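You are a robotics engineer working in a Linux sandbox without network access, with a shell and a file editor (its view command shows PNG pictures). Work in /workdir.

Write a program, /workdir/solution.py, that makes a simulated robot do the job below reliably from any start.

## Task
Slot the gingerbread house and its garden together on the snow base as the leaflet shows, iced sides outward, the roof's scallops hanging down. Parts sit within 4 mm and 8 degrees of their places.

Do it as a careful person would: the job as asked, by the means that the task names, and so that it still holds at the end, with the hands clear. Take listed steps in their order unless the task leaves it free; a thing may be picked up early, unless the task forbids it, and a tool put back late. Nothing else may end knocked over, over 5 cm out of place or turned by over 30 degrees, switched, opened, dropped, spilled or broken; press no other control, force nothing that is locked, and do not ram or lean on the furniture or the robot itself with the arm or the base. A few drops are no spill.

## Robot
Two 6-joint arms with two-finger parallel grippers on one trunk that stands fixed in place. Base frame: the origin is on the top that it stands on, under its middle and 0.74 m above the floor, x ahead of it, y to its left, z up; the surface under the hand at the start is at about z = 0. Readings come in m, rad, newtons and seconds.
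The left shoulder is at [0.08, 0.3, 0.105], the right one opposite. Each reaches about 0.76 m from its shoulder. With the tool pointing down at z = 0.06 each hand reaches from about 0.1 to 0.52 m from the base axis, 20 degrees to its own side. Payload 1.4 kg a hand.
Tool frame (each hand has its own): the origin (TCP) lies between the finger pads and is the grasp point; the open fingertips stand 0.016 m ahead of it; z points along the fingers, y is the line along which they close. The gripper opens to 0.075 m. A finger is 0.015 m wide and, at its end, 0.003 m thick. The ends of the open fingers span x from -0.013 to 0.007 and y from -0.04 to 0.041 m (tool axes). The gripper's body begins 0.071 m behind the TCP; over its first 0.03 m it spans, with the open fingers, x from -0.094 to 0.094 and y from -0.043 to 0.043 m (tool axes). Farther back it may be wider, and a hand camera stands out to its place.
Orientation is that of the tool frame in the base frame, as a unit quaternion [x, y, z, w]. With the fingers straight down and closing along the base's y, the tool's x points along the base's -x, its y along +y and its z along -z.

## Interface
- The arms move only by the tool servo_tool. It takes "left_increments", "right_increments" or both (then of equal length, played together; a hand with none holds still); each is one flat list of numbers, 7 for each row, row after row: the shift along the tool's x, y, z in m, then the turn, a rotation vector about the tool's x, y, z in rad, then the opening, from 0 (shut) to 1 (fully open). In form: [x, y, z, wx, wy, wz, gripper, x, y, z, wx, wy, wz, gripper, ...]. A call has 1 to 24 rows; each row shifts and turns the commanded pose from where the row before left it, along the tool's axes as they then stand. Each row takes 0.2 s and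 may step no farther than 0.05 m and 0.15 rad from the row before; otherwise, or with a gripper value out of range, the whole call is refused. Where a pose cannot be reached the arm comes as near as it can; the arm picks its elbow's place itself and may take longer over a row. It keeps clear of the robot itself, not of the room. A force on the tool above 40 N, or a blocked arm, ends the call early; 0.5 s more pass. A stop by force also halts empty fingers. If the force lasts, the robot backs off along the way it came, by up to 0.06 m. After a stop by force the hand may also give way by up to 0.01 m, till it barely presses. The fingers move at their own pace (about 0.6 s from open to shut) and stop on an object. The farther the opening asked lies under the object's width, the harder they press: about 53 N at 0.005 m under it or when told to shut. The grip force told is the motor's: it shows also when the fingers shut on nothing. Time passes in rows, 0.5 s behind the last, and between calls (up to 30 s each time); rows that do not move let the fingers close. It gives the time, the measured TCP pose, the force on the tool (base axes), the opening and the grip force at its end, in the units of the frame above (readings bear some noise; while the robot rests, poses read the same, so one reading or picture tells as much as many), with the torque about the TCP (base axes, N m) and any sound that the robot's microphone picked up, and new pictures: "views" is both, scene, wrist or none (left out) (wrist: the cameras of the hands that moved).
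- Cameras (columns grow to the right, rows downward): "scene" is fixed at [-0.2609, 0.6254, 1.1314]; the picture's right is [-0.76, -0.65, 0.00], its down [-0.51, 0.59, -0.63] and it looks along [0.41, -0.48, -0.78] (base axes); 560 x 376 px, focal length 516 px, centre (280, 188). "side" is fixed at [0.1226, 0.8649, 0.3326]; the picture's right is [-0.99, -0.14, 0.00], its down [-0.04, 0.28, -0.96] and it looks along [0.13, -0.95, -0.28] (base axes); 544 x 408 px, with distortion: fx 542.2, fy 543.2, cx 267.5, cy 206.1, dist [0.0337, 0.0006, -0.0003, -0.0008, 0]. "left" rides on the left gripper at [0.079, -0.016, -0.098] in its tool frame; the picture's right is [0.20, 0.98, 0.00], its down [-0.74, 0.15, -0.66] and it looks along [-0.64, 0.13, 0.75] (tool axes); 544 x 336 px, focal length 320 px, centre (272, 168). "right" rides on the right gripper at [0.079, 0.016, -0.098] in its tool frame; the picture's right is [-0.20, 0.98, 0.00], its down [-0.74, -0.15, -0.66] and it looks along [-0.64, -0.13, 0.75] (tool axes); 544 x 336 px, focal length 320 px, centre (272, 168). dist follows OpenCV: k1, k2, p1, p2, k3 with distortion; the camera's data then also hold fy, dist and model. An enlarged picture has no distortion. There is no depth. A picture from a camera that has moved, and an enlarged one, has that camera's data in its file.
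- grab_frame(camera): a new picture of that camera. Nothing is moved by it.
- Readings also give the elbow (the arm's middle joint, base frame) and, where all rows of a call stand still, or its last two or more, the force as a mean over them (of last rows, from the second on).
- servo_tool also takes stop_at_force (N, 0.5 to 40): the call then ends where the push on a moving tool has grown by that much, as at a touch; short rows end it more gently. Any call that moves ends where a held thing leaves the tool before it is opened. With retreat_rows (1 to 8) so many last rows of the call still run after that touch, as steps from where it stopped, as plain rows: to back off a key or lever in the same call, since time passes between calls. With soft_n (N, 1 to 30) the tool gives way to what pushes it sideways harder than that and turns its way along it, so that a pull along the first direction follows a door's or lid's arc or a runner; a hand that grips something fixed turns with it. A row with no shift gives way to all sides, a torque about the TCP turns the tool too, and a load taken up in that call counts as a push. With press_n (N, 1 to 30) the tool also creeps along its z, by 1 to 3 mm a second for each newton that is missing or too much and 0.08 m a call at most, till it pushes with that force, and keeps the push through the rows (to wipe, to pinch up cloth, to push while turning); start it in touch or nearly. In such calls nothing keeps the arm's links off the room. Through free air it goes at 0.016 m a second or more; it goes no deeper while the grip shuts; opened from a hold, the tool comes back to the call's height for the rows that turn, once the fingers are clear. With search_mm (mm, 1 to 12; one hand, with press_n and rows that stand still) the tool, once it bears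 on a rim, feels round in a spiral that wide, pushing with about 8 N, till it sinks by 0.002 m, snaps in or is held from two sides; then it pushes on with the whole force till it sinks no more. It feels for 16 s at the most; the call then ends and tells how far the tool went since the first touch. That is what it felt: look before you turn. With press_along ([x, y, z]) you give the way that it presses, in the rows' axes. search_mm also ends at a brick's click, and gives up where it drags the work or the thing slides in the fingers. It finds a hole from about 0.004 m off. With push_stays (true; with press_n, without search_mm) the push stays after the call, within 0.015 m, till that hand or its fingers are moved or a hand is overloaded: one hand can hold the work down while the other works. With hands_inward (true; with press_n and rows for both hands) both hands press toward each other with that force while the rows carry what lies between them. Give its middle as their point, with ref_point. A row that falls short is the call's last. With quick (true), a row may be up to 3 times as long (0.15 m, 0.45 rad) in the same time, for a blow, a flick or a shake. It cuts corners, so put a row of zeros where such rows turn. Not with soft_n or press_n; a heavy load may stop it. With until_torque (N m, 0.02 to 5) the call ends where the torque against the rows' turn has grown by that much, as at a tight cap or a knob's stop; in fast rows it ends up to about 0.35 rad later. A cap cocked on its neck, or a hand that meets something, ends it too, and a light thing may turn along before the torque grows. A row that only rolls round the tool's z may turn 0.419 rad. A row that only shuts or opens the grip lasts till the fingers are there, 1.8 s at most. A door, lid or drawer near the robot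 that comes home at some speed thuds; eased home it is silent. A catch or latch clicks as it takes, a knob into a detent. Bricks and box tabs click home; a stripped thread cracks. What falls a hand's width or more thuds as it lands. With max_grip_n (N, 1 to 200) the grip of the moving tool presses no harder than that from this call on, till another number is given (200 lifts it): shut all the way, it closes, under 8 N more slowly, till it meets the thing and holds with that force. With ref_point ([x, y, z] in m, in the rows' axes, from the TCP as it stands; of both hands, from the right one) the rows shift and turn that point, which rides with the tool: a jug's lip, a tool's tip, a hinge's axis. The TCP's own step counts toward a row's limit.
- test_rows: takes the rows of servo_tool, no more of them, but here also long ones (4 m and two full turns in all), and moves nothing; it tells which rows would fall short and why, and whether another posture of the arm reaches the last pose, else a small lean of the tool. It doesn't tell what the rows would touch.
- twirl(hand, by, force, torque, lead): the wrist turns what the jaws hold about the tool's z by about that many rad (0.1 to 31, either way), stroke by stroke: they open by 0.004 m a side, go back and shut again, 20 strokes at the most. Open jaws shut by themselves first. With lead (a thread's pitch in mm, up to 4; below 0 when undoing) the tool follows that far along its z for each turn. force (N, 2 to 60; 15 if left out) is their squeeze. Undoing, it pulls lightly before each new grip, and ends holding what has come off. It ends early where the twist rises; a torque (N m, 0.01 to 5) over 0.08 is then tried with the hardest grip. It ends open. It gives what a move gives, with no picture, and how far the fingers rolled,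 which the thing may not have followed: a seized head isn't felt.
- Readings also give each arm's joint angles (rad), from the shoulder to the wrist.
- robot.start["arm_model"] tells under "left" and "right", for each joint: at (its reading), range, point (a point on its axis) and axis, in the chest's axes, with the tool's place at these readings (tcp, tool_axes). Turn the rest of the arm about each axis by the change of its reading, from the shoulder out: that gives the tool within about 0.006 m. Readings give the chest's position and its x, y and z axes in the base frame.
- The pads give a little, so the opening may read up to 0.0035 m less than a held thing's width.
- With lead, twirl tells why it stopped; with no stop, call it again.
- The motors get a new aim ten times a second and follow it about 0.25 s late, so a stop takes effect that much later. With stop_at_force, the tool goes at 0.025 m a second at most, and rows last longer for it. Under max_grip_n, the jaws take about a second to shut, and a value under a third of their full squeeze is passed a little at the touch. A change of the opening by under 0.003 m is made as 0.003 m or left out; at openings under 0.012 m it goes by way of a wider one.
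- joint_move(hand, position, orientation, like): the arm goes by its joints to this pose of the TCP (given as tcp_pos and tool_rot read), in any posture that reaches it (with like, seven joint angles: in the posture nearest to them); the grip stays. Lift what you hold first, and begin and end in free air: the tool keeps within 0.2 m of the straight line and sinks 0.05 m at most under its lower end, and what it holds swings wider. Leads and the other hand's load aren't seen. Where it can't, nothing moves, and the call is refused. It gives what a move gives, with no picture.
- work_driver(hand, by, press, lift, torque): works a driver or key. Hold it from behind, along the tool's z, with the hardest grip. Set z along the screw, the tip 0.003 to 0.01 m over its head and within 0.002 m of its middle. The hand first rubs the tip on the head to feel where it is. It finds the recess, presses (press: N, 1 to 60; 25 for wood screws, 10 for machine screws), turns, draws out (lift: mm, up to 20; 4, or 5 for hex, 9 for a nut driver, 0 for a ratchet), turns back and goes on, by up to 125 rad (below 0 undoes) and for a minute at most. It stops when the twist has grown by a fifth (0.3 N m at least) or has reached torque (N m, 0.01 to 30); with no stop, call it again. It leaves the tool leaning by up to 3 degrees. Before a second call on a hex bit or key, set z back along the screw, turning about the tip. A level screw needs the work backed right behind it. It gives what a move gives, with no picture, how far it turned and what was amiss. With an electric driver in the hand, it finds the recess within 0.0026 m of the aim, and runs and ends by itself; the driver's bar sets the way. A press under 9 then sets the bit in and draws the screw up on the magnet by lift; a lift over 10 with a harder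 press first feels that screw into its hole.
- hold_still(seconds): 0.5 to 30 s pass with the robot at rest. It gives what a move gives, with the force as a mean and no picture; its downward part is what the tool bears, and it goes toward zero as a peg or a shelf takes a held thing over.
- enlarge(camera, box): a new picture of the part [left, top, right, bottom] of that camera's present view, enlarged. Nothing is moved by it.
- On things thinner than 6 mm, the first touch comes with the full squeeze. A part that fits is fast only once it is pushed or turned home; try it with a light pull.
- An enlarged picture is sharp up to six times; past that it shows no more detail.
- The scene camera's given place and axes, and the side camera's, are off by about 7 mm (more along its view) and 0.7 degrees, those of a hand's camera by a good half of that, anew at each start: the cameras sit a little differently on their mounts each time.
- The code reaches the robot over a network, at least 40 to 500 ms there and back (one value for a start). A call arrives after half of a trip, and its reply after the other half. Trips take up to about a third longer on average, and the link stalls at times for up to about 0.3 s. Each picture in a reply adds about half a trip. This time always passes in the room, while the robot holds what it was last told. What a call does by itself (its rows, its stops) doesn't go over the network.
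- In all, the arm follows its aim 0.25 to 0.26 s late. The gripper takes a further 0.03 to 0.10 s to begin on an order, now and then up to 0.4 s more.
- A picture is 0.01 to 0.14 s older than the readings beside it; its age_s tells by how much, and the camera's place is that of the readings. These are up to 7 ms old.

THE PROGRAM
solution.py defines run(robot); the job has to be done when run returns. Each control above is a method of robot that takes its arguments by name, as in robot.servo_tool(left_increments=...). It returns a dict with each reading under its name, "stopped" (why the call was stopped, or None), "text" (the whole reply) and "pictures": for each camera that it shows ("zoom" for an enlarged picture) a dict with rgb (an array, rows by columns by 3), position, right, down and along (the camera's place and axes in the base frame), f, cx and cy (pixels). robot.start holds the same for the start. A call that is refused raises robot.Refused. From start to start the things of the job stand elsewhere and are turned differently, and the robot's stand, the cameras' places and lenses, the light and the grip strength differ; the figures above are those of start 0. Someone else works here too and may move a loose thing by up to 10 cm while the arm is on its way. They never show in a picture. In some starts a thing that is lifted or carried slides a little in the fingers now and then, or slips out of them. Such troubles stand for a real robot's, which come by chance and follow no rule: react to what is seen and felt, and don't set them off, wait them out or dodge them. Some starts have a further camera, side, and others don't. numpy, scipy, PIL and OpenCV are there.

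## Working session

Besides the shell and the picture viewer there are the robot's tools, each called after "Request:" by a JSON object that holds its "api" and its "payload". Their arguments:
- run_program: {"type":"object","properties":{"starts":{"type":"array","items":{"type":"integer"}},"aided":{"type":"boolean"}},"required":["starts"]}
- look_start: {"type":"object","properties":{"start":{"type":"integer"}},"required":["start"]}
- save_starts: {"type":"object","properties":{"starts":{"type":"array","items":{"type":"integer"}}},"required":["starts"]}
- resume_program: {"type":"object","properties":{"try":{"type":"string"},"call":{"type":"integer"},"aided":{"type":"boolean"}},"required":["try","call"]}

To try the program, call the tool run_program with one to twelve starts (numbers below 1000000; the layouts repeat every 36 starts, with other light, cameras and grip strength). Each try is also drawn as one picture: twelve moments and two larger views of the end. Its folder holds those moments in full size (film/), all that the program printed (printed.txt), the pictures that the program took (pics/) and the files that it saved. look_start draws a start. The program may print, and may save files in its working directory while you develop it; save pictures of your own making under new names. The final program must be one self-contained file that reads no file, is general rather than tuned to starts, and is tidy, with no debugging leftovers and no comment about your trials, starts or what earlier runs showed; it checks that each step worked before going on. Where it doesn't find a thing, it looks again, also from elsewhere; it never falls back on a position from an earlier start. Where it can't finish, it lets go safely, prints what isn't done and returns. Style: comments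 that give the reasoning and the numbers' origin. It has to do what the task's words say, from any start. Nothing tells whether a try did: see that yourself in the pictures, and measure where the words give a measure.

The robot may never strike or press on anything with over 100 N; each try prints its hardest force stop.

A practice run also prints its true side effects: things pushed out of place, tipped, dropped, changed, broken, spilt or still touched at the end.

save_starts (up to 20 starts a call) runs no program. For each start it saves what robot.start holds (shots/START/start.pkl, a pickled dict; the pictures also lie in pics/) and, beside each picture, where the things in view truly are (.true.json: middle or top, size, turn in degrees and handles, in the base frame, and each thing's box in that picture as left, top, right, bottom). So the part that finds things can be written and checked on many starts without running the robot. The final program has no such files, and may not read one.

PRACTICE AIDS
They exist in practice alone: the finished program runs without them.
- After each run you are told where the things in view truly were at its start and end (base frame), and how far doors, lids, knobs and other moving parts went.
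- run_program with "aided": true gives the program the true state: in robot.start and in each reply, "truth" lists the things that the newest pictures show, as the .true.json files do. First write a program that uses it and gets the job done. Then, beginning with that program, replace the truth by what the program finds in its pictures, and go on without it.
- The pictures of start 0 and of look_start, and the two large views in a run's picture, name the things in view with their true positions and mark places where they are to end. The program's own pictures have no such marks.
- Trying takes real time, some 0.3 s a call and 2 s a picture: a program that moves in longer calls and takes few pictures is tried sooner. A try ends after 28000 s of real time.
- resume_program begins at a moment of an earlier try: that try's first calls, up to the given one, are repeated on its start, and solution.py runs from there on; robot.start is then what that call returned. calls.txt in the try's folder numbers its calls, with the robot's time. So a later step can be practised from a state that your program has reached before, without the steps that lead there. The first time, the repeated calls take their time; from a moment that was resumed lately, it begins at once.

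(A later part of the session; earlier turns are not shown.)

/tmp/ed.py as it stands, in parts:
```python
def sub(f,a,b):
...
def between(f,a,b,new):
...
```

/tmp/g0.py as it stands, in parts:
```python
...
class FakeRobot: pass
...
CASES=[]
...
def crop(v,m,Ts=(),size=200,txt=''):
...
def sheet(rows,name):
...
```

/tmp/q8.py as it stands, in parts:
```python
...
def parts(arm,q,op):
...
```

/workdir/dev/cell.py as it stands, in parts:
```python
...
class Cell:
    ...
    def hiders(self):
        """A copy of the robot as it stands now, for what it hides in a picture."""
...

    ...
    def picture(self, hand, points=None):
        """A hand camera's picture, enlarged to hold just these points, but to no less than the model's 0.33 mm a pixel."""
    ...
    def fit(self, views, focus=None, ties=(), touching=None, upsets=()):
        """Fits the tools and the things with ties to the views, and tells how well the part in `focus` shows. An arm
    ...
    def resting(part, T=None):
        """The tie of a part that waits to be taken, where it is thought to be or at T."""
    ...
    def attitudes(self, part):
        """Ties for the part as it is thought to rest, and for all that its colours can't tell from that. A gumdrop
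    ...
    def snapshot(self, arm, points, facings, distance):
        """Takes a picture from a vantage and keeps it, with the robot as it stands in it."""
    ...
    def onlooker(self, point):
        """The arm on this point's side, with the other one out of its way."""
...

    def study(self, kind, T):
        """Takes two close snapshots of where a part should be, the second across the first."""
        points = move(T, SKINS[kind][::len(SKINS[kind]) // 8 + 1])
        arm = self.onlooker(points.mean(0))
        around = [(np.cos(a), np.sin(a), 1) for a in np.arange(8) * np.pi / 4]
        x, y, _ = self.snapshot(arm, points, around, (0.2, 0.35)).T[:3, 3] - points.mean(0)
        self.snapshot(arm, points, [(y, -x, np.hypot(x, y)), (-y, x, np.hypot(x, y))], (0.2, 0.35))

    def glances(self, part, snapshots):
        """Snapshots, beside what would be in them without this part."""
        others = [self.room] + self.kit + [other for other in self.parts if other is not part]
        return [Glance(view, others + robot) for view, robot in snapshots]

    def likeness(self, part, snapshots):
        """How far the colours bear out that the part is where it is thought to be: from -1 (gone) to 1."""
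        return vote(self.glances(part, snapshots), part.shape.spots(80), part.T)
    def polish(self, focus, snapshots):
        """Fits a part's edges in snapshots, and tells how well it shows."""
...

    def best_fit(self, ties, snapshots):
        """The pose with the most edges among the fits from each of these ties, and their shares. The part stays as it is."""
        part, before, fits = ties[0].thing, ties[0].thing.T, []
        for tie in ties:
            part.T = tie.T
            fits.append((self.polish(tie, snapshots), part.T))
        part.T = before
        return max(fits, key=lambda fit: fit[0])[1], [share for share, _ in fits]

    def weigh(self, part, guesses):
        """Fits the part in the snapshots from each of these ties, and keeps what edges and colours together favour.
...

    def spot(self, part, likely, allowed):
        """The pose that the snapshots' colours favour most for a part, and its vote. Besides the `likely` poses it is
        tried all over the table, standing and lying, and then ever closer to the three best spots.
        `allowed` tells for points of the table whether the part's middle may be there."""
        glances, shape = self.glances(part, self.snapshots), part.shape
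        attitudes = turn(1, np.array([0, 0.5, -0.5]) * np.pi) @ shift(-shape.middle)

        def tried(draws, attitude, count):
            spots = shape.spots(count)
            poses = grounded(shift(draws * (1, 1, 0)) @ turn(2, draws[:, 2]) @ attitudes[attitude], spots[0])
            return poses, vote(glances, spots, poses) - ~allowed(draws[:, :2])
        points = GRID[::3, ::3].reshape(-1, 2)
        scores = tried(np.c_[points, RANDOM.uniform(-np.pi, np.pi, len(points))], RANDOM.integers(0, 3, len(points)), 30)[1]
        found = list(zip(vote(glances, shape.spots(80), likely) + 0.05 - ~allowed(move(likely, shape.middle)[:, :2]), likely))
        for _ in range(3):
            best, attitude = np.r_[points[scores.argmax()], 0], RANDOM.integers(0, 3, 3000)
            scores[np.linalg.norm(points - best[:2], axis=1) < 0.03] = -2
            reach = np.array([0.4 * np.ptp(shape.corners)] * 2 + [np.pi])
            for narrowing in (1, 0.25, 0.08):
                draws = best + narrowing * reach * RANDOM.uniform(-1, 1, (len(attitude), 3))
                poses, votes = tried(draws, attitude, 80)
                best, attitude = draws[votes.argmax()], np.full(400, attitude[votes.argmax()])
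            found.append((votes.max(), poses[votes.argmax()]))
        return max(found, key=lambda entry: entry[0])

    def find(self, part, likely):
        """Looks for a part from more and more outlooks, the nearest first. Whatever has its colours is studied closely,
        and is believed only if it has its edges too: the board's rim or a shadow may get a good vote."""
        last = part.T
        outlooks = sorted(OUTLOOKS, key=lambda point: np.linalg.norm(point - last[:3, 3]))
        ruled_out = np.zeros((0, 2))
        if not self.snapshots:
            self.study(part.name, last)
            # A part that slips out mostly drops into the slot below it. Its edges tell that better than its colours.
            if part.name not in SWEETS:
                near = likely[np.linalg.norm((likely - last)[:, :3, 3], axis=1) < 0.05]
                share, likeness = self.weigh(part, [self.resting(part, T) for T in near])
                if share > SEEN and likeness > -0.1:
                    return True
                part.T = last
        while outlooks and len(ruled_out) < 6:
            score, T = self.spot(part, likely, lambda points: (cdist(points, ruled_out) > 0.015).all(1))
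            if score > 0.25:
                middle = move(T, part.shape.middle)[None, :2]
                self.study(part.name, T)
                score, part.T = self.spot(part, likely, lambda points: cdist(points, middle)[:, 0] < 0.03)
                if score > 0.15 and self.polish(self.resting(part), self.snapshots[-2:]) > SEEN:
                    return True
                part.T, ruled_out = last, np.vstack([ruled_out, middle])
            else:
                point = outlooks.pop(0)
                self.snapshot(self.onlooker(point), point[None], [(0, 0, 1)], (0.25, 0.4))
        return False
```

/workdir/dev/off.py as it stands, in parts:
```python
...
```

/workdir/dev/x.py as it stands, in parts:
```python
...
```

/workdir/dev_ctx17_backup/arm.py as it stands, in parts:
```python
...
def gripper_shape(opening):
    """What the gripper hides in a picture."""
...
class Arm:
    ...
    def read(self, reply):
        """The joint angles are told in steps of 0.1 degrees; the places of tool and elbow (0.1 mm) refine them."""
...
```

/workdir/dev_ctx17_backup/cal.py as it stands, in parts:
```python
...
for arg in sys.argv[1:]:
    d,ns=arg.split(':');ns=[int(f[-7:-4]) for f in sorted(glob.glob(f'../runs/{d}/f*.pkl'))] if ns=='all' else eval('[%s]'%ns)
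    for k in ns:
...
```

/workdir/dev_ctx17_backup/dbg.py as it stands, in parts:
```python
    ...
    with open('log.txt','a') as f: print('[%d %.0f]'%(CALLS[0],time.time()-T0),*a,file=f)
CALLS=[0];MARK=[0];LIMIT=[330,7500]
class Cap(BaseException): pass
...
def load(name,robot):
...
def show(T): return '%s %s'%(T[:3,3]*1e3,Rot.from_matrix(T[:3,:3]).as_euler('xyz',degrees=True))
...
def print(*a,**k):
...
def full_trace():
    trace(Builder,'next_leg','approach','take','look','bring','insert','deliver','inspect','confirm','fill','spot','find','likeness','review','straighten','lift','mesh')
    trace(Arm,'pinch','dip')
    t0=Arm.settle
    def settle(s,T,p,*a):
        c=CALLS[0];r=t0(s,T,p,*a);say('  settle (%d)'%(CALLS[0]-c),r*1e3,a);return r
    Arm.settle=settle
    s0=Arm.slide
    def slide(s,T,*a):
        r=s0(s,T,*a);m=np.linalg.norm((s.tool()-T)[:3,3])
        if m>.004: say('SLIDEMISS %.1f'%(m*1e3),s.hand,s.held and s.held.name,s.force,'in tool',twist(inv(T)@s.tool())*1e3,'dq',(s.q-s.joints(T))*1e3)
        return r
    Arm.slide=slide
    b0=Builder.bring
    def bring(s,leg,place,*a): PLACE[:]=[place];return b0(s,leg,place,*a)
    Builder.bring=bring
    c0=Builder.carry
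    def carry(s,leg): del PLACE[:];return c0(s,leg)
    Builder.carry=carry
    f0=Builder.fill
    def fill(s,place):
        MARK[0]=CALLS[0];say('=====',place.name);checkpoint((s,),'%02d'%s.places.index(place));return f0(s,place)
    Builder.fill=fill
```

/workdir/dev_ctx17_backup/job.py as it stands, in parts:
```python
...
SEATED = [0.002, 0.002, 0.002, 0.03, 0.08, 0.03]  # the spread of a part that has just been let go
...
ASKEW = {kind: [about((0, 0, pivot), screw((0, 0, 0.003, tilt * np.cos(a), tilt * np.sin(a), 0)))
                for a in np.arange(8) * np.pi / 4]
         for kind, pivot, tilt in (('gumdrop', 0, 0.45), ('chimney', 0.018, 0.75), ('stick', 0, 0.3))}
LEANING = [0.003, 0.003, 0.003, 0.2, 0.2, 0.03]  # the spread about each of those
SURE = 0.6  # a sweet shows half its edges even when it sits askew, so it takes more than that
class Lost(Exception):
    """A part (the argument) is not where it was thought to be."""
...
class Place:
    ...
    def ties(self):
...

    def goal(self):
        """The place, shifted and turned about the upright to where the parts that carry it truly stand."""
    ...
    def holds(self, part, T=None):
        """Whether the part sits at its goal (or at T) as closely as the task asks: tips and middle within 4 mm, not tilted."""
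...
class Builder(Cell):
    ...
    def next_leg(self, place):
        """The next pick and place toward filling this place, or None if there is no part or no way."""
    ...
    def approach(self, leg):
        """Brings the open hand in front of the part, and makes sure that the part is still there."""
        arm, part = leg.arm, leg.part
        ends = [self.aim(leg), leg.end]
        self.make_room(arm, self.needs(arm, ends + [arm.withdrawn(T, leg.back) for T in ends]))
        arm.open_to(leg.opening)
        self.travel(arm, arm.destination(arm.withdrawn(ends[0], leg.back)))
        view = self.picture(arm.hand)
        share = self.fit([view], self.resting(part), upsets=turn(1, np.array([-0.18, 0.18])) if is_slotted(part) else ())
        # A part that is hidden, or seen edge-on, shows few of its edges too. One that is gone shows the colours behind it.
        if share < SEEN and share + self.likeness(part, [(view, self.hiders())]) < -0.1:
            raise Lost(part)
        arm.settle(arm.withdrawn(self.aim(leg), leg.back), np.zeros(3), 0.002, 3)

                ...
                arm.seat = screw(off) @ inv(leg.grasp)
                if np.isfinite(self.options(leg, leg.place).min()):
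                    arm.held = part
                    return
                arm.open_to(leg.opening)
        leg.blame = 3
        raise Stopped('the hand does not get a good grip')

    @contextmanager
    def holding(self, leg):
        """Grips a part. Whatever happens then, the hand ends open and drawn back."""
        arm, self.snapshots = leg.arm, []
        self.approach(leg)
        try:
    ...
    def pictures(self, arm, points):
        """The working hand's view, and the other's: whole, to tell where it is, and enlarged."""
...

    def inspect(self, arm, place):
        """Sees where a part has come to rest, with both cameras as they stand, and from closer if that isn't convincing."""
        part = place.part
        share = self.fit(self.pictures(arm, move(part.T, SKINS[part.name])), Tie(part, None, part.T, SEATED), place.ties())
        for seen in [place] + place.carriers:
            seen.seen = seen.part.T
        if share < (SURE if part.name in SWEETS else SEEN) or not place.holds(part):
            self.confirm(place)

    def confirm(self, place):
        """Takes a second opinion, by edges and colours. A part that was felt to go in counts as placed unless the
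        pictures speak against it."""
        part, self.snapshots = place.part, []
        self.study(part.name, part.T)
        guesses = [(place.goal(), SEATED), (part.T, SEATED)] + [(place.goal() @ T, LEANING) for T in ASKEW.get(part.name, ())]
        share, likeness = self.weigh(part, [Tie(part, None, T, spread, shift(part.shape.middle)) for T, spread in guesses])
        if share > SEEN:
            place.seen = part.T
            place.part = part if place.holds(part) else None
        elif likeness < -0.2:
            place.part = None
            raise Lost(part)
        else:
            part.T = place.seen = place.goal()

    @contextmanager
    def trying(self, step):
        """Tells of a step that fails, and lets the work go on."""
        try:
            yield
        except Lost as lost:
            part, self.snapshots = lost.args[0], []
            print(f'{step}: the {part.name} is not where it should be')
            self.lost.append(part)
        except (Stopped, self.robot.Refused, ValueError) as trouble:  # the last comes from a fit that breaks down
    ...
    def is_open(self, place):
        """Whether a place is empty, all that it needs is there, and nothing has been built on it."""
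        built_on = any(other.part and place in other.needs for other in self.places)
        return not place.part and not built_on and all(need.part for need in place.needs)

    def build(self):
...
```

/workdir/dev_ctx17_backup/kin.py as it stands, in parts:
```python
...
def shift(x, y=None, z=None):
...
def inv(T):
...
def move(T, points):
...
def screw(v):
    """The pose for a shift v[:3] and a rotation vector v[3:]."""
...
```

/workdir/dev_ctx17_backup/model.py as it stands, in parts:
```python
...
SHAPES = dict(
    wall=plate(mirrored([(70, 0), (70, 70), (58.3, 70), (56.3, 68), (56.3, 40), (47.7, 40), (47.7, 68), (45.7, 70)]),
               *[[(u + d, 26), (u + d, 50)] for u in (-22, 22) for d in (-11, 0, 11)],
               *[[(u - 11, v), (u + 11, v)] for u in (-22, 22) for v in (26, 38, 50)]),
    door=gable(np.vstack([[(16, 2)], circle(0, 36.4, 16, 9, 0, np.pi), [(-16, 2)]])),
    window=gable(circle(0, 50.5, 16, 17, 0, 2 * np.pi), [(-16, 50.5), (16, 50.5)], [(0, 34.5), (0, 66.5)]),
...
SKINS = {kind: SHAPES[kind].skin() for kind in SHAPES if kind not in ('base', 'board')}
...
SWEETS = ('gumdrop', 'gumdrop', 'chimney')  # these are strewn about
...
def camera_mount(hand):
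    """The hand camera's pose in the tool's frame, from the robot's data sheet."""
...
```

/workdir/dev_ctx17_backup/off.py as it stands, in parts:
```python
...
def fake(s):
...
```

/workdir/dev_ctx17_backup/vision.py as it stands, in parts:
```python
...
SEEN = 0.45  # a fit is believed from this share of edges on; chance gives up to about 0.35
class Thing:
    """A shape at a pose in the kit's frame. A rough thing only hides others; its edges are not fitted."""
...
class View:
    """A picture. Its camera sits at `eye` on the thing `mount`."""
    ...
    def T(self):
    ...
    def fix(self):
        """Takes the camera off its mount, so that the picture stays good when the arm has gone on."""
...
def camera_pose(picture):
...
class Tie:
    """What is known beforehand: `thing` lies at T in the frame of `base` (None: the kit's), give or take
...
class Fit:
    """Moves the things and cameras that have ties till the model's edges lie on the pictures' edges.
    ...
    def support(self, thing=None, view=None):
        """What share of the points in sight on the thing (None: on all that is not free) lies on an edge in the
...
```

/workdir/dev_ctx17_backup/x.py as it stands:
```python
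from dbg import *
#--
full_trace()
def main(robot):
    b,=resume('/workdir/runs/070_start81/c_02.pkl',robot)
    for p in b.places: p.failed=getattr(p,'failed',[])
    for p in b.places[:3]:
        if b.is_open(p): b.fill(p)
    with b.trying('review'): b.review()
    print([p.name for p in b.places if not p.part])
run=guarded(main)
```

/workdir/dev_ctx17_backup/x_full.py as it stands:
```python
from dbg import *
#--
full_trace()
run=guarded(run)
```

```bash
cd /workdir/dev; python3 - <<'E'
exec(open('/tmp/ed.py').read())
between('cell.py','    def best_fit(self','    def spot(self','''    def weigh(self, part, guesses, snapshots, head_start=0.1):
        """Fits the part in the snapshots from each of these ties, and keeps what edges and colours together favour.
        The first guess is the likeliest, so it has a head start. Gives the share of edges and the likeness."""
        results = []
        for guess in guesses:
            part.T = guess.T
            share, likeness = self.polish(guess, snapshots), self.likeness(part, snapshots)
            results.append((share + likeness + head_start * (not results), share, likeness, part.T))
        _, share, likeness, part.T = max(results, key=lambda result: result[0])
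        return share, likeness

''')
between('cell.py','    def study(self','    def glances(self','''    def study(self, kind, T):
        """Takes and gives two close snapshots of where a part should be, the second across the first.
        A gumdrop's ends differ by only 3 mm in radius, so for it they are enlarged as well."""
        points = move(T, SKINS[kind][::len(SKINS[kind]) // 8 + 1])
        arm, taken = self.onlooker(points.mean(0)), []
        facings = [(np.cos(a), np.sin(a), 1) for a in np.arange(8) * np.pi / 4]
        for _ in range(2):
            x, y, _ = self.snapshot(arm, points, facings, (0.2, 0.35)).T[:3, 3] - points.mean(0)
            facings = [(y, -x, np.hypot(x, y)), (-y, x, np.hypot(x, y))]
            taken.append(self.snapshots[-1])
            if kind == 'gumdrop':
                taken.append((self.picture(arm.hand, points).fix(), self.hiders()))
        return taken

''')
sub('cell.py',"[self.resting(part, T) for T in near])","[self.resting(part, T) for T in near], self.snapshots)")
sub('cell.py',"""                self.study(part.name, T)
""","""                closeups = self.study(part.name, T)
""")
sub('cell.py',"self.polish(self.resting(part), self.snapshots[-2:]) > SEEN","self.weigh(part, self.attitudes(part), closeups, 0)[0] > SEEN")
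sub('job.py',"""        share, likeness = self.weigh(part, [Tie(part, None, T, spread, shift(part.shape.middle)) for T, spread in guesses])
""","""        ties = [Tie(part, None, T, spread, shift(part.shape.middle)) for T, spread in guesses]
        share, likeness = self.weigh(part, ties, self.snapshots)
""")
E
cat > /tmp/g4.py <<'E'
exec(open('/tmp/g0.py').read().split('D={')[0]+open('/tmp/g0.py').read().split('CASES=[]')[1].split('\n',5)[5])
import time
rows=[[]]
for run,ns in {'110':(92,98),'37':(94,100,107,113),'78':(93,99,106),'88':(85,91,97,104,110),'91':(95,101,107,114,120)}.items():
  for n in ns:
    c,views,a,k=load(f'/workdir/runs/070_start{run}/f{n:03d}.pkl',FakeRobot())
    if len(views)>1 or not a[0] or a[0].thing.name!='gumdrop': continue
    part=a[0].thing;sh=c.fit(views,*a,**k);T=part.T;snap=[(views[0],c.hiders())];res=[];t=time.time()
    for tie in c.attitudes(part):
        part.T=tie.T;s=c.polish(tie,snap);res.append((s+c.likeness(part,snap),s,np.degrees(np.arccos(np.clip(part.T[:3,2]@T[:3,2],-1,1))),part.T))
    bad=max((r for r in res if r[2]>35),key=lambda r:r[0])
    print(run,n,'%.2f first %.2f/%.2f  best other %.2f/%.2f (%d) flipped %.2f  %.1fs'%(sh,*res[0][:2],*bad[:3],res[2][0],time.time()-t))
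    if len(rows[-1])==6: rows.append([])
    rows[-1].append(crop(views[0],move(T,part.shape.middle),[T,bad[3]],txt=f'{run} {n}'))
sheet(rows,'/tmp/s.jpg')
E
OMP_NUM_THREADS=1 OPENBLAS_NUM_THREADS=1 python3 /tmp/g4.py
```

```text
110 92 0.54 first 0.61/0.54  best other 0.48/0.44 (89) flipped 0.10  2.0s
110 98 0.90 first 1.38/0.89  best other 1.10/0.63 (90) flipped 0.95  2.8s
37 94 0.69 first 1.19/0.71  best other 0.98/0.55 (89) flipped 0.97  2.0s
37 100 0.49 first 0.89/0.49  best other 0.71/0.31 (179) flipped 0.71  4.4s
37 107 0.51 first 0.87/0.51  best other 0.84/0.44 (90) flipped 0.51  4.1s
37 113 0.49 first 0.94/0.53  best other 0.72/0.33 (179) flipped 0.72  4.2s
78 93 0.75 first 1.18/0.73  best other 1.17/0.71 (90) flipped 0.91  4.7s
78 99 0.68 first 1.08/0.68  best other 0.79/0.40 (179) flipped 0.79  3.1s
78 106 0.76 first 1.21/0.76  best other 1.11/0.68 (90) flipped 0.70  5.2s
88 85 0.66 first 1.13/0.64  best other 0.99/0.62 (89) flipped 0.91  2.3s
88 91 0.81 first 1.25/0.78  best other 1.29/0.79 (90) flipped 0.88  2.7s
88 97 0.58 first 0.93/0.58  best other 0.67/0.38 (179) flipped 0.67  3.0s
88 104 0.79 first 1.04/0.80  best other 1.10/0.68 (89) flipped 0.85  2.3s
88 110 0.85 first 1.33/0.85  best other 1.26/0.77 (90) flipped 0.81  2.6s
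91 95 0.53 first 0.93/0.53  best other 0.67/0.31 (89) flipped 0.55  3.4s
91 101 0.72 first 1.23/0.81  best other 1.12/0.67 (90) flipped 0.89  2.8s
91 107 0.72 first 1.05/0.72  best other 0.97/0.62 (179) flipped 0.97  2.7s
91 114 0.55 first 0.96/0.57  best other 0.91/0.54 (89) flipped 0.67  4.4s
91 120 0.80 first 1.24/0.80  best other 1.12/0.67 (90) flipped 0.86  2.5s
```

```bash
cd /workdir/dev; python3 - <<'E'
exec(open('/tmp/ed.py').read())
sub('job.py',"""        if share < SEEN and share + self.likeness(part, [(view, self.hiders())]) < -0.1:
            raise Lost(part)
""","""        snapshots = [(view, self.hiders())]
        if (share < SEEN and share + self.likeness(part, snapshots) < -0.1) or self.has_toppled(part, snapshots):
            raise Lost(part)
""")
sub('job.py',"""        # A part that is hidden, or seen edge-on, shows few of its edges too. One that is gone shows the colours behind it.
        snapshots = [(view, self.hiders())]
""","""        snapshots = [(view, self.hiders())]
        # A part that is hidden, or seen edge-on, shows few of its edges too. One that is gone shows the colours behind it.
""")
sub('cell.py','''    def spot(self, part''','''    def has_toppled(self, part, snapshots):
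        """Whether this is a gumdrop that fits clearly better turned by over 45 degrees from how it is thought to rest."""
        thought = part.T
        if part.name == 'gumdrop':
            self.weigh(part, self.attitudes(part), snapshots)
        seen, part.T = part.T, thought
        return seen[:3, 2] @ thought[:3, 2] < 0.7

    def spot(self, part''')
between('job.py','    def inspect(self','    @contextmanager\n    def trying','''    def inspect(self, arm, place):
        """Sees where a part has come to rest, with both cameras as they stand, and from closer if that isn't convincing."""
        part = place.part
        share = self.fit(self.pictures(arm, move(part.T, SKINS[part.name])), Tie(part, None, part.T, SEATED), place.ties())
        for seen in [place] + place.carriers:
            seen.seen = seen.part.T
        if share < (SURE if part.name in SWEETS else SEEN) or not place.holds(part):
            self.confirm(place)
        self.judge(place)

    def confirm(self, place):
        """Takes a second opinion, by edges and colours. A part that was felt to go in counts as placed unless the
        pictures speak against it."""
        part, self.snapshots = place.part, []
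        closeups = self.study(part.name, part.T)
        amiss = [place.goal() @ T for T in ASKEW.get(part.name, ())] + [tie.T for tie in self.attitudes(part)[2:]]
        guesses = [(place.goal(), SEATED), (part.T, SEATED)] + [(T, LEANING) for T in amiss]
        share, likeness = self.weigh(part, [Tie(part, None, *guess, shift(part.shape.middle)) for guess in guesses], closeups)
        if share < SEEN:
            if likeness < -0.2:
                place.part = None
                raise Lost(part)
            part.T = place.goal()
        place.seen = part.T

    def is_built_on(self, place):
        return any(other.part and place in other.needs for other in self.places)

    def judge(self, place):
        """A part that sits badly is to be put in anew, unless it is shut in by now."""
        if place.part and not place.holds(place.part) and not self.is_built_on(place):
            place.part = None

''')
sub('job.py',"""                    place.seen = part.T

    def straighten""","""                    place.seen = part.T
        for place in reversed(self.places):
            self.judge(place)

    def straighten""")
sub('job.py',"""        built_on = any(other.part and place in other.needs for other in self.places)
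        return not place.part and not built_on and all(need.part for need in place.needs)
""","""        return not place.part and not self.is_built_on(place) and all(need.part for need in place.needs)
""")
E
cat ../runs/073_start21/pics/1454_right.json; grep -nE "confirm|straighten|review" ../runs/070_*/log.txt | cut -c1-170 | sed 's/..\/runs\///' | head -60
```

```text
{"position": [0.4244, -0.0323, 0.3295], "right": [0.9793, 0.1769, -0.0983], "down": [0.167, -0.9807, -0.1023], "along": [-0.1144, 0.0837, -0.9899], "f": 320.5, "cx": 272.0, "cy": 168.0, "age_s": 0.105}070_start110/log.txt:703:[941 1709]   > confirm (11) man [288.4 -47.7  17.2] [ 0.3 -0.8  0.3] 
070_start110/log.txt:825:[1102 2070]   > review (21)  
070_start110/log.txt:826:[1102 2070]   > straighten (0) ridge [395.8  26.1 133.4] [ 0.1 -0.  -0.2] False
070_start37/log.txt:780:[1072 2178]   > confirm (11) man [288.5 -48.3  16.4] [-0.4 -1.7 -0.2] 
070_start37/log.txt:890:[1209 2484]   > confirm (9) back gumdrop [425.8  26.1 141.2] [-0.1  0.5 -0. ] 
070_start37/log.txt:899:[1209 2485]   > review (29)  
070_start37/log.txt:900:[1209 2485]   > straighten (0) ridge [394.6  26.1 133.3] [ 0.1 -0.1 -0. ] False
070_start78/log.txt:619:[823 1388]   > confirm (12) chimney [393.6  25.3 141. ] [-0.7  0.1  0.3] 
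070_start78/log.txt:773:[1075 1895]   > confirm (15) man [288.2 -48.6  17.3] [-0.5 -0.6  0.1] 
070_start78/log.txt:871:[1201 2194]   > review (19)  
070_start78/log.txt:872:[1201 2194]   > straighten (0) ridge [394.   25.7 133.2] [-0.  -0.1 -0.1] False
070_start81/log.txt:334:[465 965]   > confirm (11) man [288.7 -47.8  17.2] [-0.2 -1.2 -0.5] 
070_start81/log.txt:419:[572 1238]   > review (21)  
070_start81/log.txt:420:[572 1238]   > straighten (0) ridge EMPTY False
070_start81/log.txt:439:[591 1290]   > review (19)  
070_start81/log.txt:440:[591 1290]   > straighten (0) ridge EMPTY False
070_start81/log.txt:459:[612 1347]   > review (21)  
070_start81/log.txt:460:[612 1347]   > straighten (0) ridge EMPTY False
070_start81/log.txt:479:[633 1401]   > review (21)  
070_start88/log.txt:779:[1098 2224]   > confirm (10) man [287.5 -47.4  17.1] [ 0.8 -0.1 -0.1] 
070_start88/log.txt:877:[1234 2598]   > review (20)  
070_start88/log.txt:878:[1234 2598]   > straighten (0) ridge [394.5  26.  133.6] [ 0.2 -0.2 -0.3] False
070_start91/log.txt:842:[1165 2065]   > confirm (11) man [288.1 -47.8  17.2] [-0.4 -0.6 -0.4] 
070_start91/log.txt:938:[1288 2276]   > review (22)  
070_start91/log.txt:950:[1309 2305]   > straighten (21) ridge [394.   26.5 132.4] [ 0.1  0.4 -0.4] True
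070_start91/log.txt:972:[1325 2332]   > review (16)  
070_start91/log.txt:983:[1348 2364]   > straighten (23) ridge [394.6  25.9 131.8] [ 0.3  0.3 -0.2] True
070_start91/log.txt:1005:[1367 2393]   > review (19)  
070_start91/log.txt:1006:[1367 2393]   > straighten (0) ridge [394.1  26.2 132.6] [0.1 0.2 0.4] False
```

```bash
cd /workdir/dev; cat > /tmp/g5.py <<'E'
exec(open('/tmp/g0.py').read().split('D={')[0]+open('/tmp/g0.py').read().split('CASES=[]')[1].split('\n',5)[5])
import json
from off import fake
b=fake(0);b.parts=[]
for p in b.places:
    p.part=Thing(p.kind,SHAPES[p.kind],shift(0.003*(p.kind in('ridge','gumdrop','chimney')),0,0)@p.T);p.seen=p.part.T;b.parts.append(p.part)
def view(n):
    f='/workdir/runs/073_start21/pics/'+n;j=json.load(open(f+'.json'));j['rgb']=cv2.imread(f+'.png')[:,:,::-1]
    best=None
    for k in range(6):
        cam=Thing('camera',None,camera_pose(j)@screw(np.random.randn(6)*(k>0)*np.array([.002]*3+[.04]*3)));v=View(j,cam)
        r=Fit([(v,b.kit+b.parts)],[Tie(cam,None,cam.T,[.008]*3+[.04]*3)]).run().support()
        if not best or r>best[0]: best=r,v
        if r>.5: break
    v=best[1];hand=n.split('_')[1]
    g=Thing('g',gripper_shape(0.075),v.T@inv(camera_mount(hand)),rough=True)
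    return v,[g]
rows=[]
for pair in (('1451_right','1454_right'),('1460_left','1463_left'),('1469_right','1472_right'),('1479_left','1483_left')):
    snaps=[view(n) for n in pair];b.study=lambda *a:snaps;row=[]
    for p in b.places[7:9]:
        p.part.T=p.goal();w=Cell.weigh
        def weigh(part,g,s):
            r0=w(b,part,g[:1],s);r=w(b,part,g,s);print(pair[0],p.name,'upright %.2f %.2f'%r0,'best %.2f %.2f'%r,show(part.T),end=' ');return r
        b.weigh=weigh;b.confirm(p);print(p.holds(p.part))
        row+=[crop(v,move(p.goal(),p.part.shape.middle),[p.part.T]) for v,_ in snaps]
    rows.append(row)
sheet(rows,'/tmp/s.jpg')
p=b.places[8];part=p.part;p.part=None;b.lost=[]
for k in range(4):
    leg=b.next_leg(p);print(leg and (leg.arm.hand,show(part.T),leg.place.name,show(leg.place.T),leg.width))
    if not leg or leg.place is p: break
    part.T=leg.place.T
E
OMP_NUM_THREADS=1 OPENBLAS_NUM_THREADS=1 python3 /tmp/g5.py
```

```text
1451_right back gumdrop upright 0.89 0.38 best 0.89 0.38 [429.6  24.9 140.5] [ 0.4 -1.3  0.1] True
1451_right front gumdrop upright 0.46 0.51 best 0.46 0.51 [367.7  23.7 143.1] [0.2 0.1 0.1] True
1460_left back gumdrop upright 0.73 0.51 best 0.73 0.51 [428.9  25.  141.3] [-0.3  1.2 -0.1] True
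1460_left front gumdrop upright 0.38 0.35 best 0.63 0.44 [368.1  25.5 144.7] [ 20.9 -19.5  -3.7] False
1469_right back gumdrop upright 0.71 0.32 best 0.71 0.32 [429.6  24.4 141.1] [0.  0.9 0. ] True
1469_right front gumdrop upright 0.53 0.58 best 0.53 0.58 [367.8  24.3 143. ] [-0.5 -0.1  0. ] True
1479_left back gumdrop upright 0.86 0.49 best 0.86 0.49 [430.4  24.4 141.1] [-0.  -1.5  0. ] True
1479_left front gumdrop upright 0.45 0.45 best 0.67 0.53 [366.2  25.5 164.1] [-176.     3.4 -179.8] False
('right', '[366.2  25.5 164.1] [-176.     3.4 -179.8]', 'rest', '[ 280.  -189.7   17.6] [90. 90.  0.]', np.float64(0.017))
('right', '[ 280.  -189.7   17.6] [90. 90.  0.]', 'front gumdrop', '[364.   25.  141.3] [0. 0. 0.]', np.float64(0.017))<sys>:0: UserWarning: Gimbal lock detected. Setting third angle to zero since it is not possible to uniquely determine all angles.
```

```bash
cd /workdir/dev; sed -i 's/r0=w(b,part,g\[:1\],s);/r0=w(b,part,g[:1],s);print("flip %.2f %.2f"%w(b,part,g[10:11],s),show(part.T),end=" ");FL.append(part.T);/; s/^rows=\[\]/rows=[];FL=[]/; s/\[p.part.T\]) for v/[p.part.T,FL[-1]],size=300) for v/; s/for p in b.places\[7:9\]:/for p in b.places[8:9]:/; /^p=b.places\[8\]/,$d; s/^sheet(rows,/sheet([rows[0]+rows[1],rows[2]+rows[3]],/' /tmp/g5.py; OMP_NUM_THREADS=1 OPENBLAS_NUM_THREADS=1 python3 /tmp/g5.py
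```

```text
flip 0.45 0.52 [367.2  23.3 161.3] [175.6   3.4 179.9] 1451_right front gumdrop upright 0.46 0.51 best 0.46 0.51 [367.7  23.7 143.1] [0.2 0.1 0.1] True
flip 0.57 0.44 [367.   25.6 163.1] [-179.5    2.3  180. ] 1460_left front gumdrop upright 0.36 0.36 best 0.63 0.44 [368.1  25.5 145. ] [ 20.  -19.3  -3.6] False
flip 0.59 0.54 [367.5  24.6 162. ] [179.9   0.6 180. ] 1469_right front gumdrop upright 0.43 0.57 best 0.59 0.54 [367.5  24.6 162. ] [179.9   0.6 180. ] False
flip 0.38 0.48 [367.3  25.2 163.3] [-178.    -1.4 -180. ] 1479_left front gumdrop upright 0.26 0.40 best 0.53 0.54 [367.2  25.8 145.6] [20.2 -2.3 -1. ] False
```

View /tmp/s.jpg

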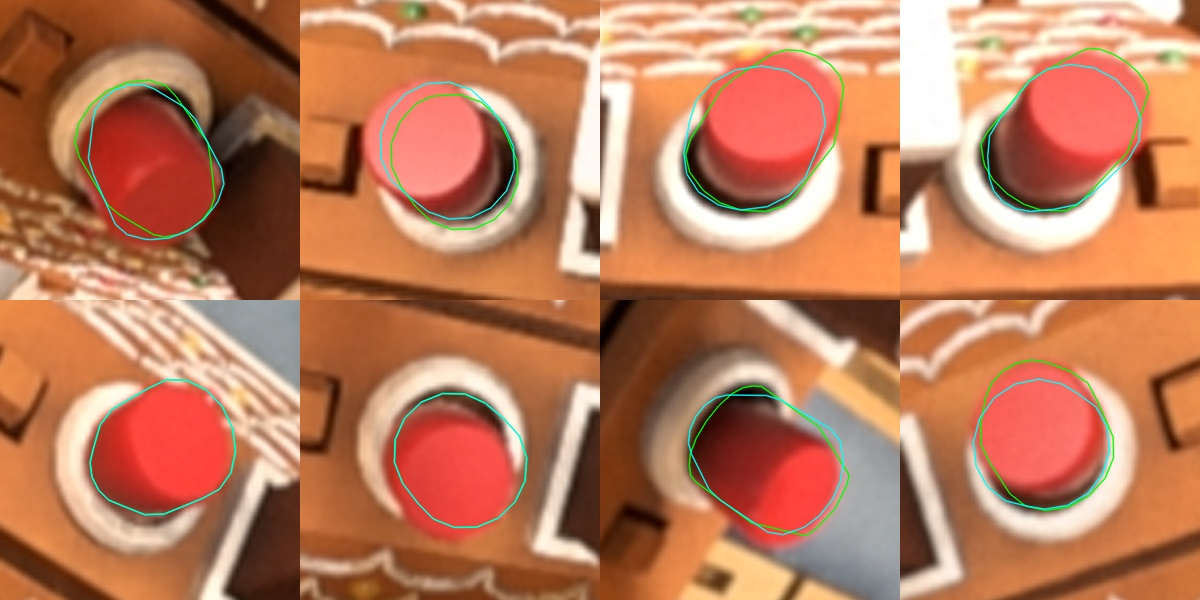

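```bash
cd /workdir/dev; sed -n '150,162p' dbg.py; sed -i "s/'straighten','lift','mesh')/'straighten','lift','mesh','has_toppled','weigh')/" dbg.py; sed -i 's/LIMIT=\[330,7500\]/LIMIT=[600,7500]/' dbg.py; python3 build.py; awk 'length>130' ../solution.py; python3 /tmp/smoke.py; cp x_full.py x.py; python3 build.py dbg x
```

```text
        if m>.004: say('SLIDEMISS %.1f'%(m*1e3),s.hand,s.held and s.held.name,s.force,'in tool',twist(inv(T)@s.tool())*1e3,'dq',(s.q-s.joints(T))*1e3)
        return r
    Arm.slide=slide
    b0=Builder.bring
    def bring(s,leg,place,*a): PLACE[:]=[place];return b0(s,leg,place,*a)
    Builder.bring=bring
    c0=Builder.carry
    def carry(s,leg): del PLACE[:];return c0(s,leg)
    Builder.carry=carry
    f0=Builder.fill
    def fill(s,place):
        MARK[0]=CALLS[0];say('=====',place.name);checkpoint((s,),'%02d'%s.places.index(place));return f0(s,place)
    Builder.fill=fill
2361 lines
[]
2527 lines
```

Request:
{"api": "run_program", "payload": {"starts": [18,21,24,96]}}

```text
start 18: the program ran to its end; ended at 2221 s after 1243 calls; force stops 0; side effects: none; picture: runs/075_start18/film.png
truly, at the start (base frame, m): gingerbread side wall middle [0.24, 0.25, 0.047], turned -90.0 degrees; gingerbread side wall middle [0.31, 0.25, 0.047], turned -90.0 degrees; gingerbread door gable middle [0.4, -0.2, 0.071], turned -90.0 degrees; gingerbread window gable middle [0.475, -0.2, 0.071], turned -90.0 degrees; gingerbread roof panel middle [0.39, 0.25, 0.045], turned -90.0 degrees; gingerbread roof panel middle [0.465, 0.25, 0.045], turned -90.0 degrees; gingerbread ridge strip middle [0.3, 0.392, 0.026], turned -90.0 degrees; gingerbread chimney middle [0.439, -0.426, 0.01], turned -6.0 degrees; gumdrop middle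 [0.195, -0.351, 0.008], turned 83.0 degrees; peppermint stick middle [0.385, -0.345, 0.042], turned -90.0 degrees; gingerbread fence middle [0.24, -0.155, 0.03], turned -90.0 degrees; gumdrop middle [0.523, -0.306, 0.008], turned 101.0 degrees; peppermint stick middle [0.455, -0.345, 0.042], turned -90.0 degrees; gingerbread fence middle [0.24, -0.245, 0.03], turned -90.0 degrees; gingerbread fir tree middle [0.32, -0.155, 0.05], turned -90.0 degrees; gingerbread man middle [0.32, -0.24, 0.047], turned -90.0 degrees
truly, at the end (base frame, m): gingerbread side wall middle [0.394, -0.019, 0.052], turned 0.0 degrees; gingerbread side wall middle [0.394, 0.071, 0.052], turned -180.0 degrees; gingerbread door gable middle [0.342, 0.026, 0.086], turned -90.0 degrees; gingerbread window gable middle [0.446, 0.026, 0.086], turned 90.0 degrees; gingerbread roof panel middle [0.394, 0.067, 0.106], turned 180.0 degrees; gingerbread roof panel middle [0.394, -0.015, 0.106], turned 0.0 degrees; gingerbread ridge strip middle [0.394, 0.027, 0.14], turned -90.0 degrees; gingerbread chimney middle [0.394, 0.027, 0.159], turned 91.0 degrees; gumdrop middle [0.363, 0.027, 0.152], turned -61.0 degrees; peppermint stick middle [0.302, 0.05, 0.047], turned -165.0 degrees; gingerbread fence middle [0.237, 0.084, 0.035], turned -90.0 degrees; gumdrop middle [0.425, 0.027, 0.152], turned 98.0 degrees; peppermint stick middle [0.302, -0.001, 0.047], turned -179.0 degrees; gingerbread fence middle [0.238, -0.035, 0.035], turned -90.0 degrees; gingerbread fir tree middle [0.287, 0.097, 0.055], turned -90.0 degrees; gingerbread man middle [0.288, -0.047, 0.052], turned -90.0 degrees
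back gumdrop: the part has moved
back gumdrop: the gumdrop is not where it should be
back gumdrop: the gumdrop is not where it should be
The house and its garden stand.

start 21: the program ran to its end; ended at 2711 s after 1573 calls; force stops 0; side effects: none; picture: runs/075_start21/film.png
truly, at the start (base frame, m): gingerbread side wall middle [0.24, 0.25, 0.047], turned -90.0 degrees; gingerbread side wall middle [0.31, 0.25, 0.047], turned -90.0 degrees; gingerbread door gable middle [0.4, -0.2, 0.071], turned -90.0 degrees; gingerbread window gable middle [0.475, -0.2, 0.071], turned -90.0 degrees; gingerbread roof panel middle [0.39, 0.25, 0.045], turned -90.0 degrees; gingerbread roof panel middle [0.465, 0.25, 0.045], turned -90.0 degrees; gingerbread ridge strip middle [0.3, 0.392, 0.026], turned -90.0 degrees; gingerbread chimney middle [0.347, -0.427, 0.01], turned -136.0 degrees; gumdrop middle [0.437, -0.128, 0.02], turned -3.0 degrees; peppermint stick middle [0.385, -0.345, 0.042], turned -90.0 degrees; gingerbread fence middle [0.24, -0.155, 0.03], turned -90.0 degrees; gumdrop middle [0.522, -0.305, 0.008], turned -97.0 degrees; peppermint stick middle [0.455, -0.345, 0.042], turned -90.0 degrees; gingerbread fence middle [0.24, -0.245, 0.03], turned -90.0 degrees; gingerbread fir tree middle [0.32, -0.155, 0.05], turned -90.0 degrees; gingerbread man middle [0.32, -0.24, 0.047], turned -90.0 degrees
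truly, at the end (base frame, m): gingerbread side wall middle [0.395, -0.019, 0.052], turned 0.0 degrees; gingerbread side wall middle [0.395, 0.071, 0.052], turned -180.0 degrees; gingerbread door gable middle [0.343, 0.026, 0.086], turned -90.0 degrees; gingerbread window gable middle [0.447, 0.026, 0.086], turned 90.0 degrees; gingerbread roof panel middle [0.395, 0.067, 0.106], turned -180.0 degrees; gingerbread roof panel middle [0.394, -0.015, 0.106], turned 0.0 degrees; gingerbread ridge strip middle [0.396, 0.026, 0.14], turned -90.0 degrees; gingerbread chimney middle [0.397, 0.026, 0.159], turned 180.0 degrees; gumdrop middle [0.428, 0.026, 0.152], turned 60.0 degrees; peppermint stick middle [0.302, 0.05, 0.047], turned -15.0 degrees; gingerbread fence middle [0.238, -0.036, 0.035], turned -90.0 degrees; gumdrop middle [0.365, 0.025, 0.152], turned -61.0 degrees; peppermint stick middle [0.302, -0.001, 0.047], turned 179.0 degrees; gingerbread fence middle [0.238, 0.085, 0.035], turned -90.0 degrees; gingerbread fir tree middle [0.288, 0.096, 0.055], turned -90.0 degrees; gingerbread man middle [0.288, -0.048, 0.052], turned -90.0 degrees
chimney: the chimney is not where it should be
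The house and its garden stand.

start 24: the program ran to its end; ended at 1996 s after 1126 calls; force stops 0; side effects: none; picture: runs/075_start24/film.png
truly, at the start (base frame, m): gingerbread side wall middle [0.24, 0.25, 0.047], turned -90.0 degrees; gingerbread side wall middle [0.31, 0.25, 0.047], turned -90.0 degrees; gingerbread door gable middle [0.4, -0.2, 0.071], turned -90.0 degrees; gingerbread window gable middle [0.475, -0.2, 0.071], turned -90.0 degrees; gingerbread roof panel middle [0.39, 0.25, 0.045], turned -90.0 degrees; gingerbread roof panel middle [0.465, 0.25, 0.045], turned -90.0 degrees; gingerbread ridge strip middle [0.3, 0.392, 0.026], turned -90.0 degrees; gingerbread chimney middle [0.42, -0.373, 0.027], turned -131.0 degrees; gumdrop middle [0.192, -0.184, 0.008], turned -99.0 degrees; peppermint stick middle [0.385, -0.345, 0.042], turned -90.0 degrees; gingerbread fence middle [0.24, -0.155, 0.03], turned -90.0 degrees; gumdrop middle [0.364, -0.263, 0.02], turned 9.0 degrees; peppermint stick middle [0.455, -0.345, 0.042], turned -90.0 degrees; gingerbread fence middle [0.24, -0.245, 0.03], turned -90.0 degrees; gingerbread fir tree middle [0.32, -0.155, 0.05], turned -90.0 degrees; gingerbread man middle [0.32, -0.24, 0.047], turned -90.0 degrees
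truly, at the end (base frame, m): gingerbread side wall middle [0.394, -0.019, 0.052], turned 0.0 degrees; gingerbread side wall middle [0.394, 0.071, 0.052], turned 180.0 degrees; gingerbread door gable middle [0.342, 0.026, 0.086], turned -90.0 degrees; gingerbread window gable middle [0.446, 0.026, 0.086], turned 90.0 degrees; gingerbread roof panel middle [0.394, 0.067, 0.106], turned 180.0 degrees; gingerbread roof panel middle [0.394, -0.015, 0.106], turned 0.0 degrees; gingerbread ridge strip middle [0.394, 0.026, 0.14], turned -90.0 degrees; gingerbread chimney middle [0.395, 0.027, 0.159], turned 179.0 degrees; gumdrop middle [0.363, 0.027, 0.152], turned 152.0 degrees; peppermint stick middle [0.302, 0.05, 0.047], turned -15.0 degrees; gingerbread fence middle [0.238, 0.085, 0.035], turned -90.0 degrees; gumdrop middle [0.425, 0.027, 0.152], turned -65.0 degrees; peppermint stick middle [0.302, -0.001, 0.047], turned -179.0 degrees; gingerbread fence middle [0.238, -0.035, 0.035], turned -90.0 degrees; gingerbread fir tree middle [0.287, 0.096, 0.055], turned -90.0 degrees; gingerbread man middle [0.288, -0.048, 0.052], turned -90.0 degrees
The house and its garden stand.

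start 96: the program ran to its end; ended at 1923 s after 1139 calls; force stops 0; side effects: none; picture: runs/075_start96/film.png
truly, at the start (base frame, m): gingerbread side wall middle [0.24, 0.25, 0.047], turned -90.0 degrees; gingerbread side wall middle [0.31, 0.25, 0.047], turned -90.0 degrees; gingerbread door gable middle [0.4, -0.2, 0.071], turned -90.0 degrees; gingerbread window gable middle [0.475, -0.2, 0.071], turned -90.0 degrees; gingerbread roof panel middle [0.39, 0.25, 0.045], turned -90.0 degrees; gingerbread roof panel middle [0.465, 0.25, 0.045], turned -90.0 degrees; gingerbread ridge strip middle [0.3, 0.392, 0.026], turned -90.0 degrees; gingerbread chimney middle [0.42, -0.373, 0.027], turned -131.0 degrees; gumdrop middle [0.192, -0.184, 0.008], turned -99.0 degrees; peppermint stick middle [0.385, -0.345, 0.042], turned -90.0 degrees; gingerbread fence middle [0.24, -0.155, 0.03], turned -90.0 degrees; gumdrop middle [0.364, -0.263, 0.02], turned 9.0 degrees; peppermint stick middle [0.455, -0.345, 0.042], turned -90.0 degrees; gingerbread fence middle [0.24, -0.245, 0.03], turned -90.0 degrees; gingerbread fir tree middle [0.32, -0.155, 0.05], turned -90.0 degrees; gingerbread man middle [0.32, -0.24, 0.047], turned -90.0 degrees
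truly, at the end (base frame, m): gingerbread side wall middle [0.394, -0.019, 0.052], turned 0.0 degrees; gingerbread side wall middle [0.395, 0.071, 0.052], turned -180.0 degrees; gingerbread door gable middle [0.343, 0.026, 0.086], turned -91.0 degrees; gingerbread window gable middle [0.447, 0.026, 0.086], turned 90.0 degrees; gingerbread roof panel middle [0.396, 0.067, 0.106], turned 180.0 degrees; gingerbread roof panel middle [0.394, -0.015, 0.106], turned 0.0 degrees; gingerbread ridge strip middle [0.394, 0.027, 0.14], turned -90.0 degrees; gingerbread chimney middle [0.394, 0.027, 0.159], turned -180.0 degrees; gumdrop middle [0.363, 0.027, 0.152], turned 150.0 degrees; peppermint stick middle [0.302, 0.05, 0.047], turned -15.0 degrees; gingerbread fence middle [0.238, 0.085, 0.035], turned -90.0 degrees; gumdrop middle [0.424, 0.027, 0.152], turned -65.0 degrees; peppermint stick middle [0.302, -0.001, 0.047], turned 179.0 degrees; gingerbread fence middle [0.237, -0.035, 0.035], turned -90.0 degrees; gingerbread fir tree middle [0.287, 0.097, 0.055], turned -90.0 degrees; gingerbread man middle [0.288, -0.047, 0.052], turned -90.0 degrees
The house and its garden stand.
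```

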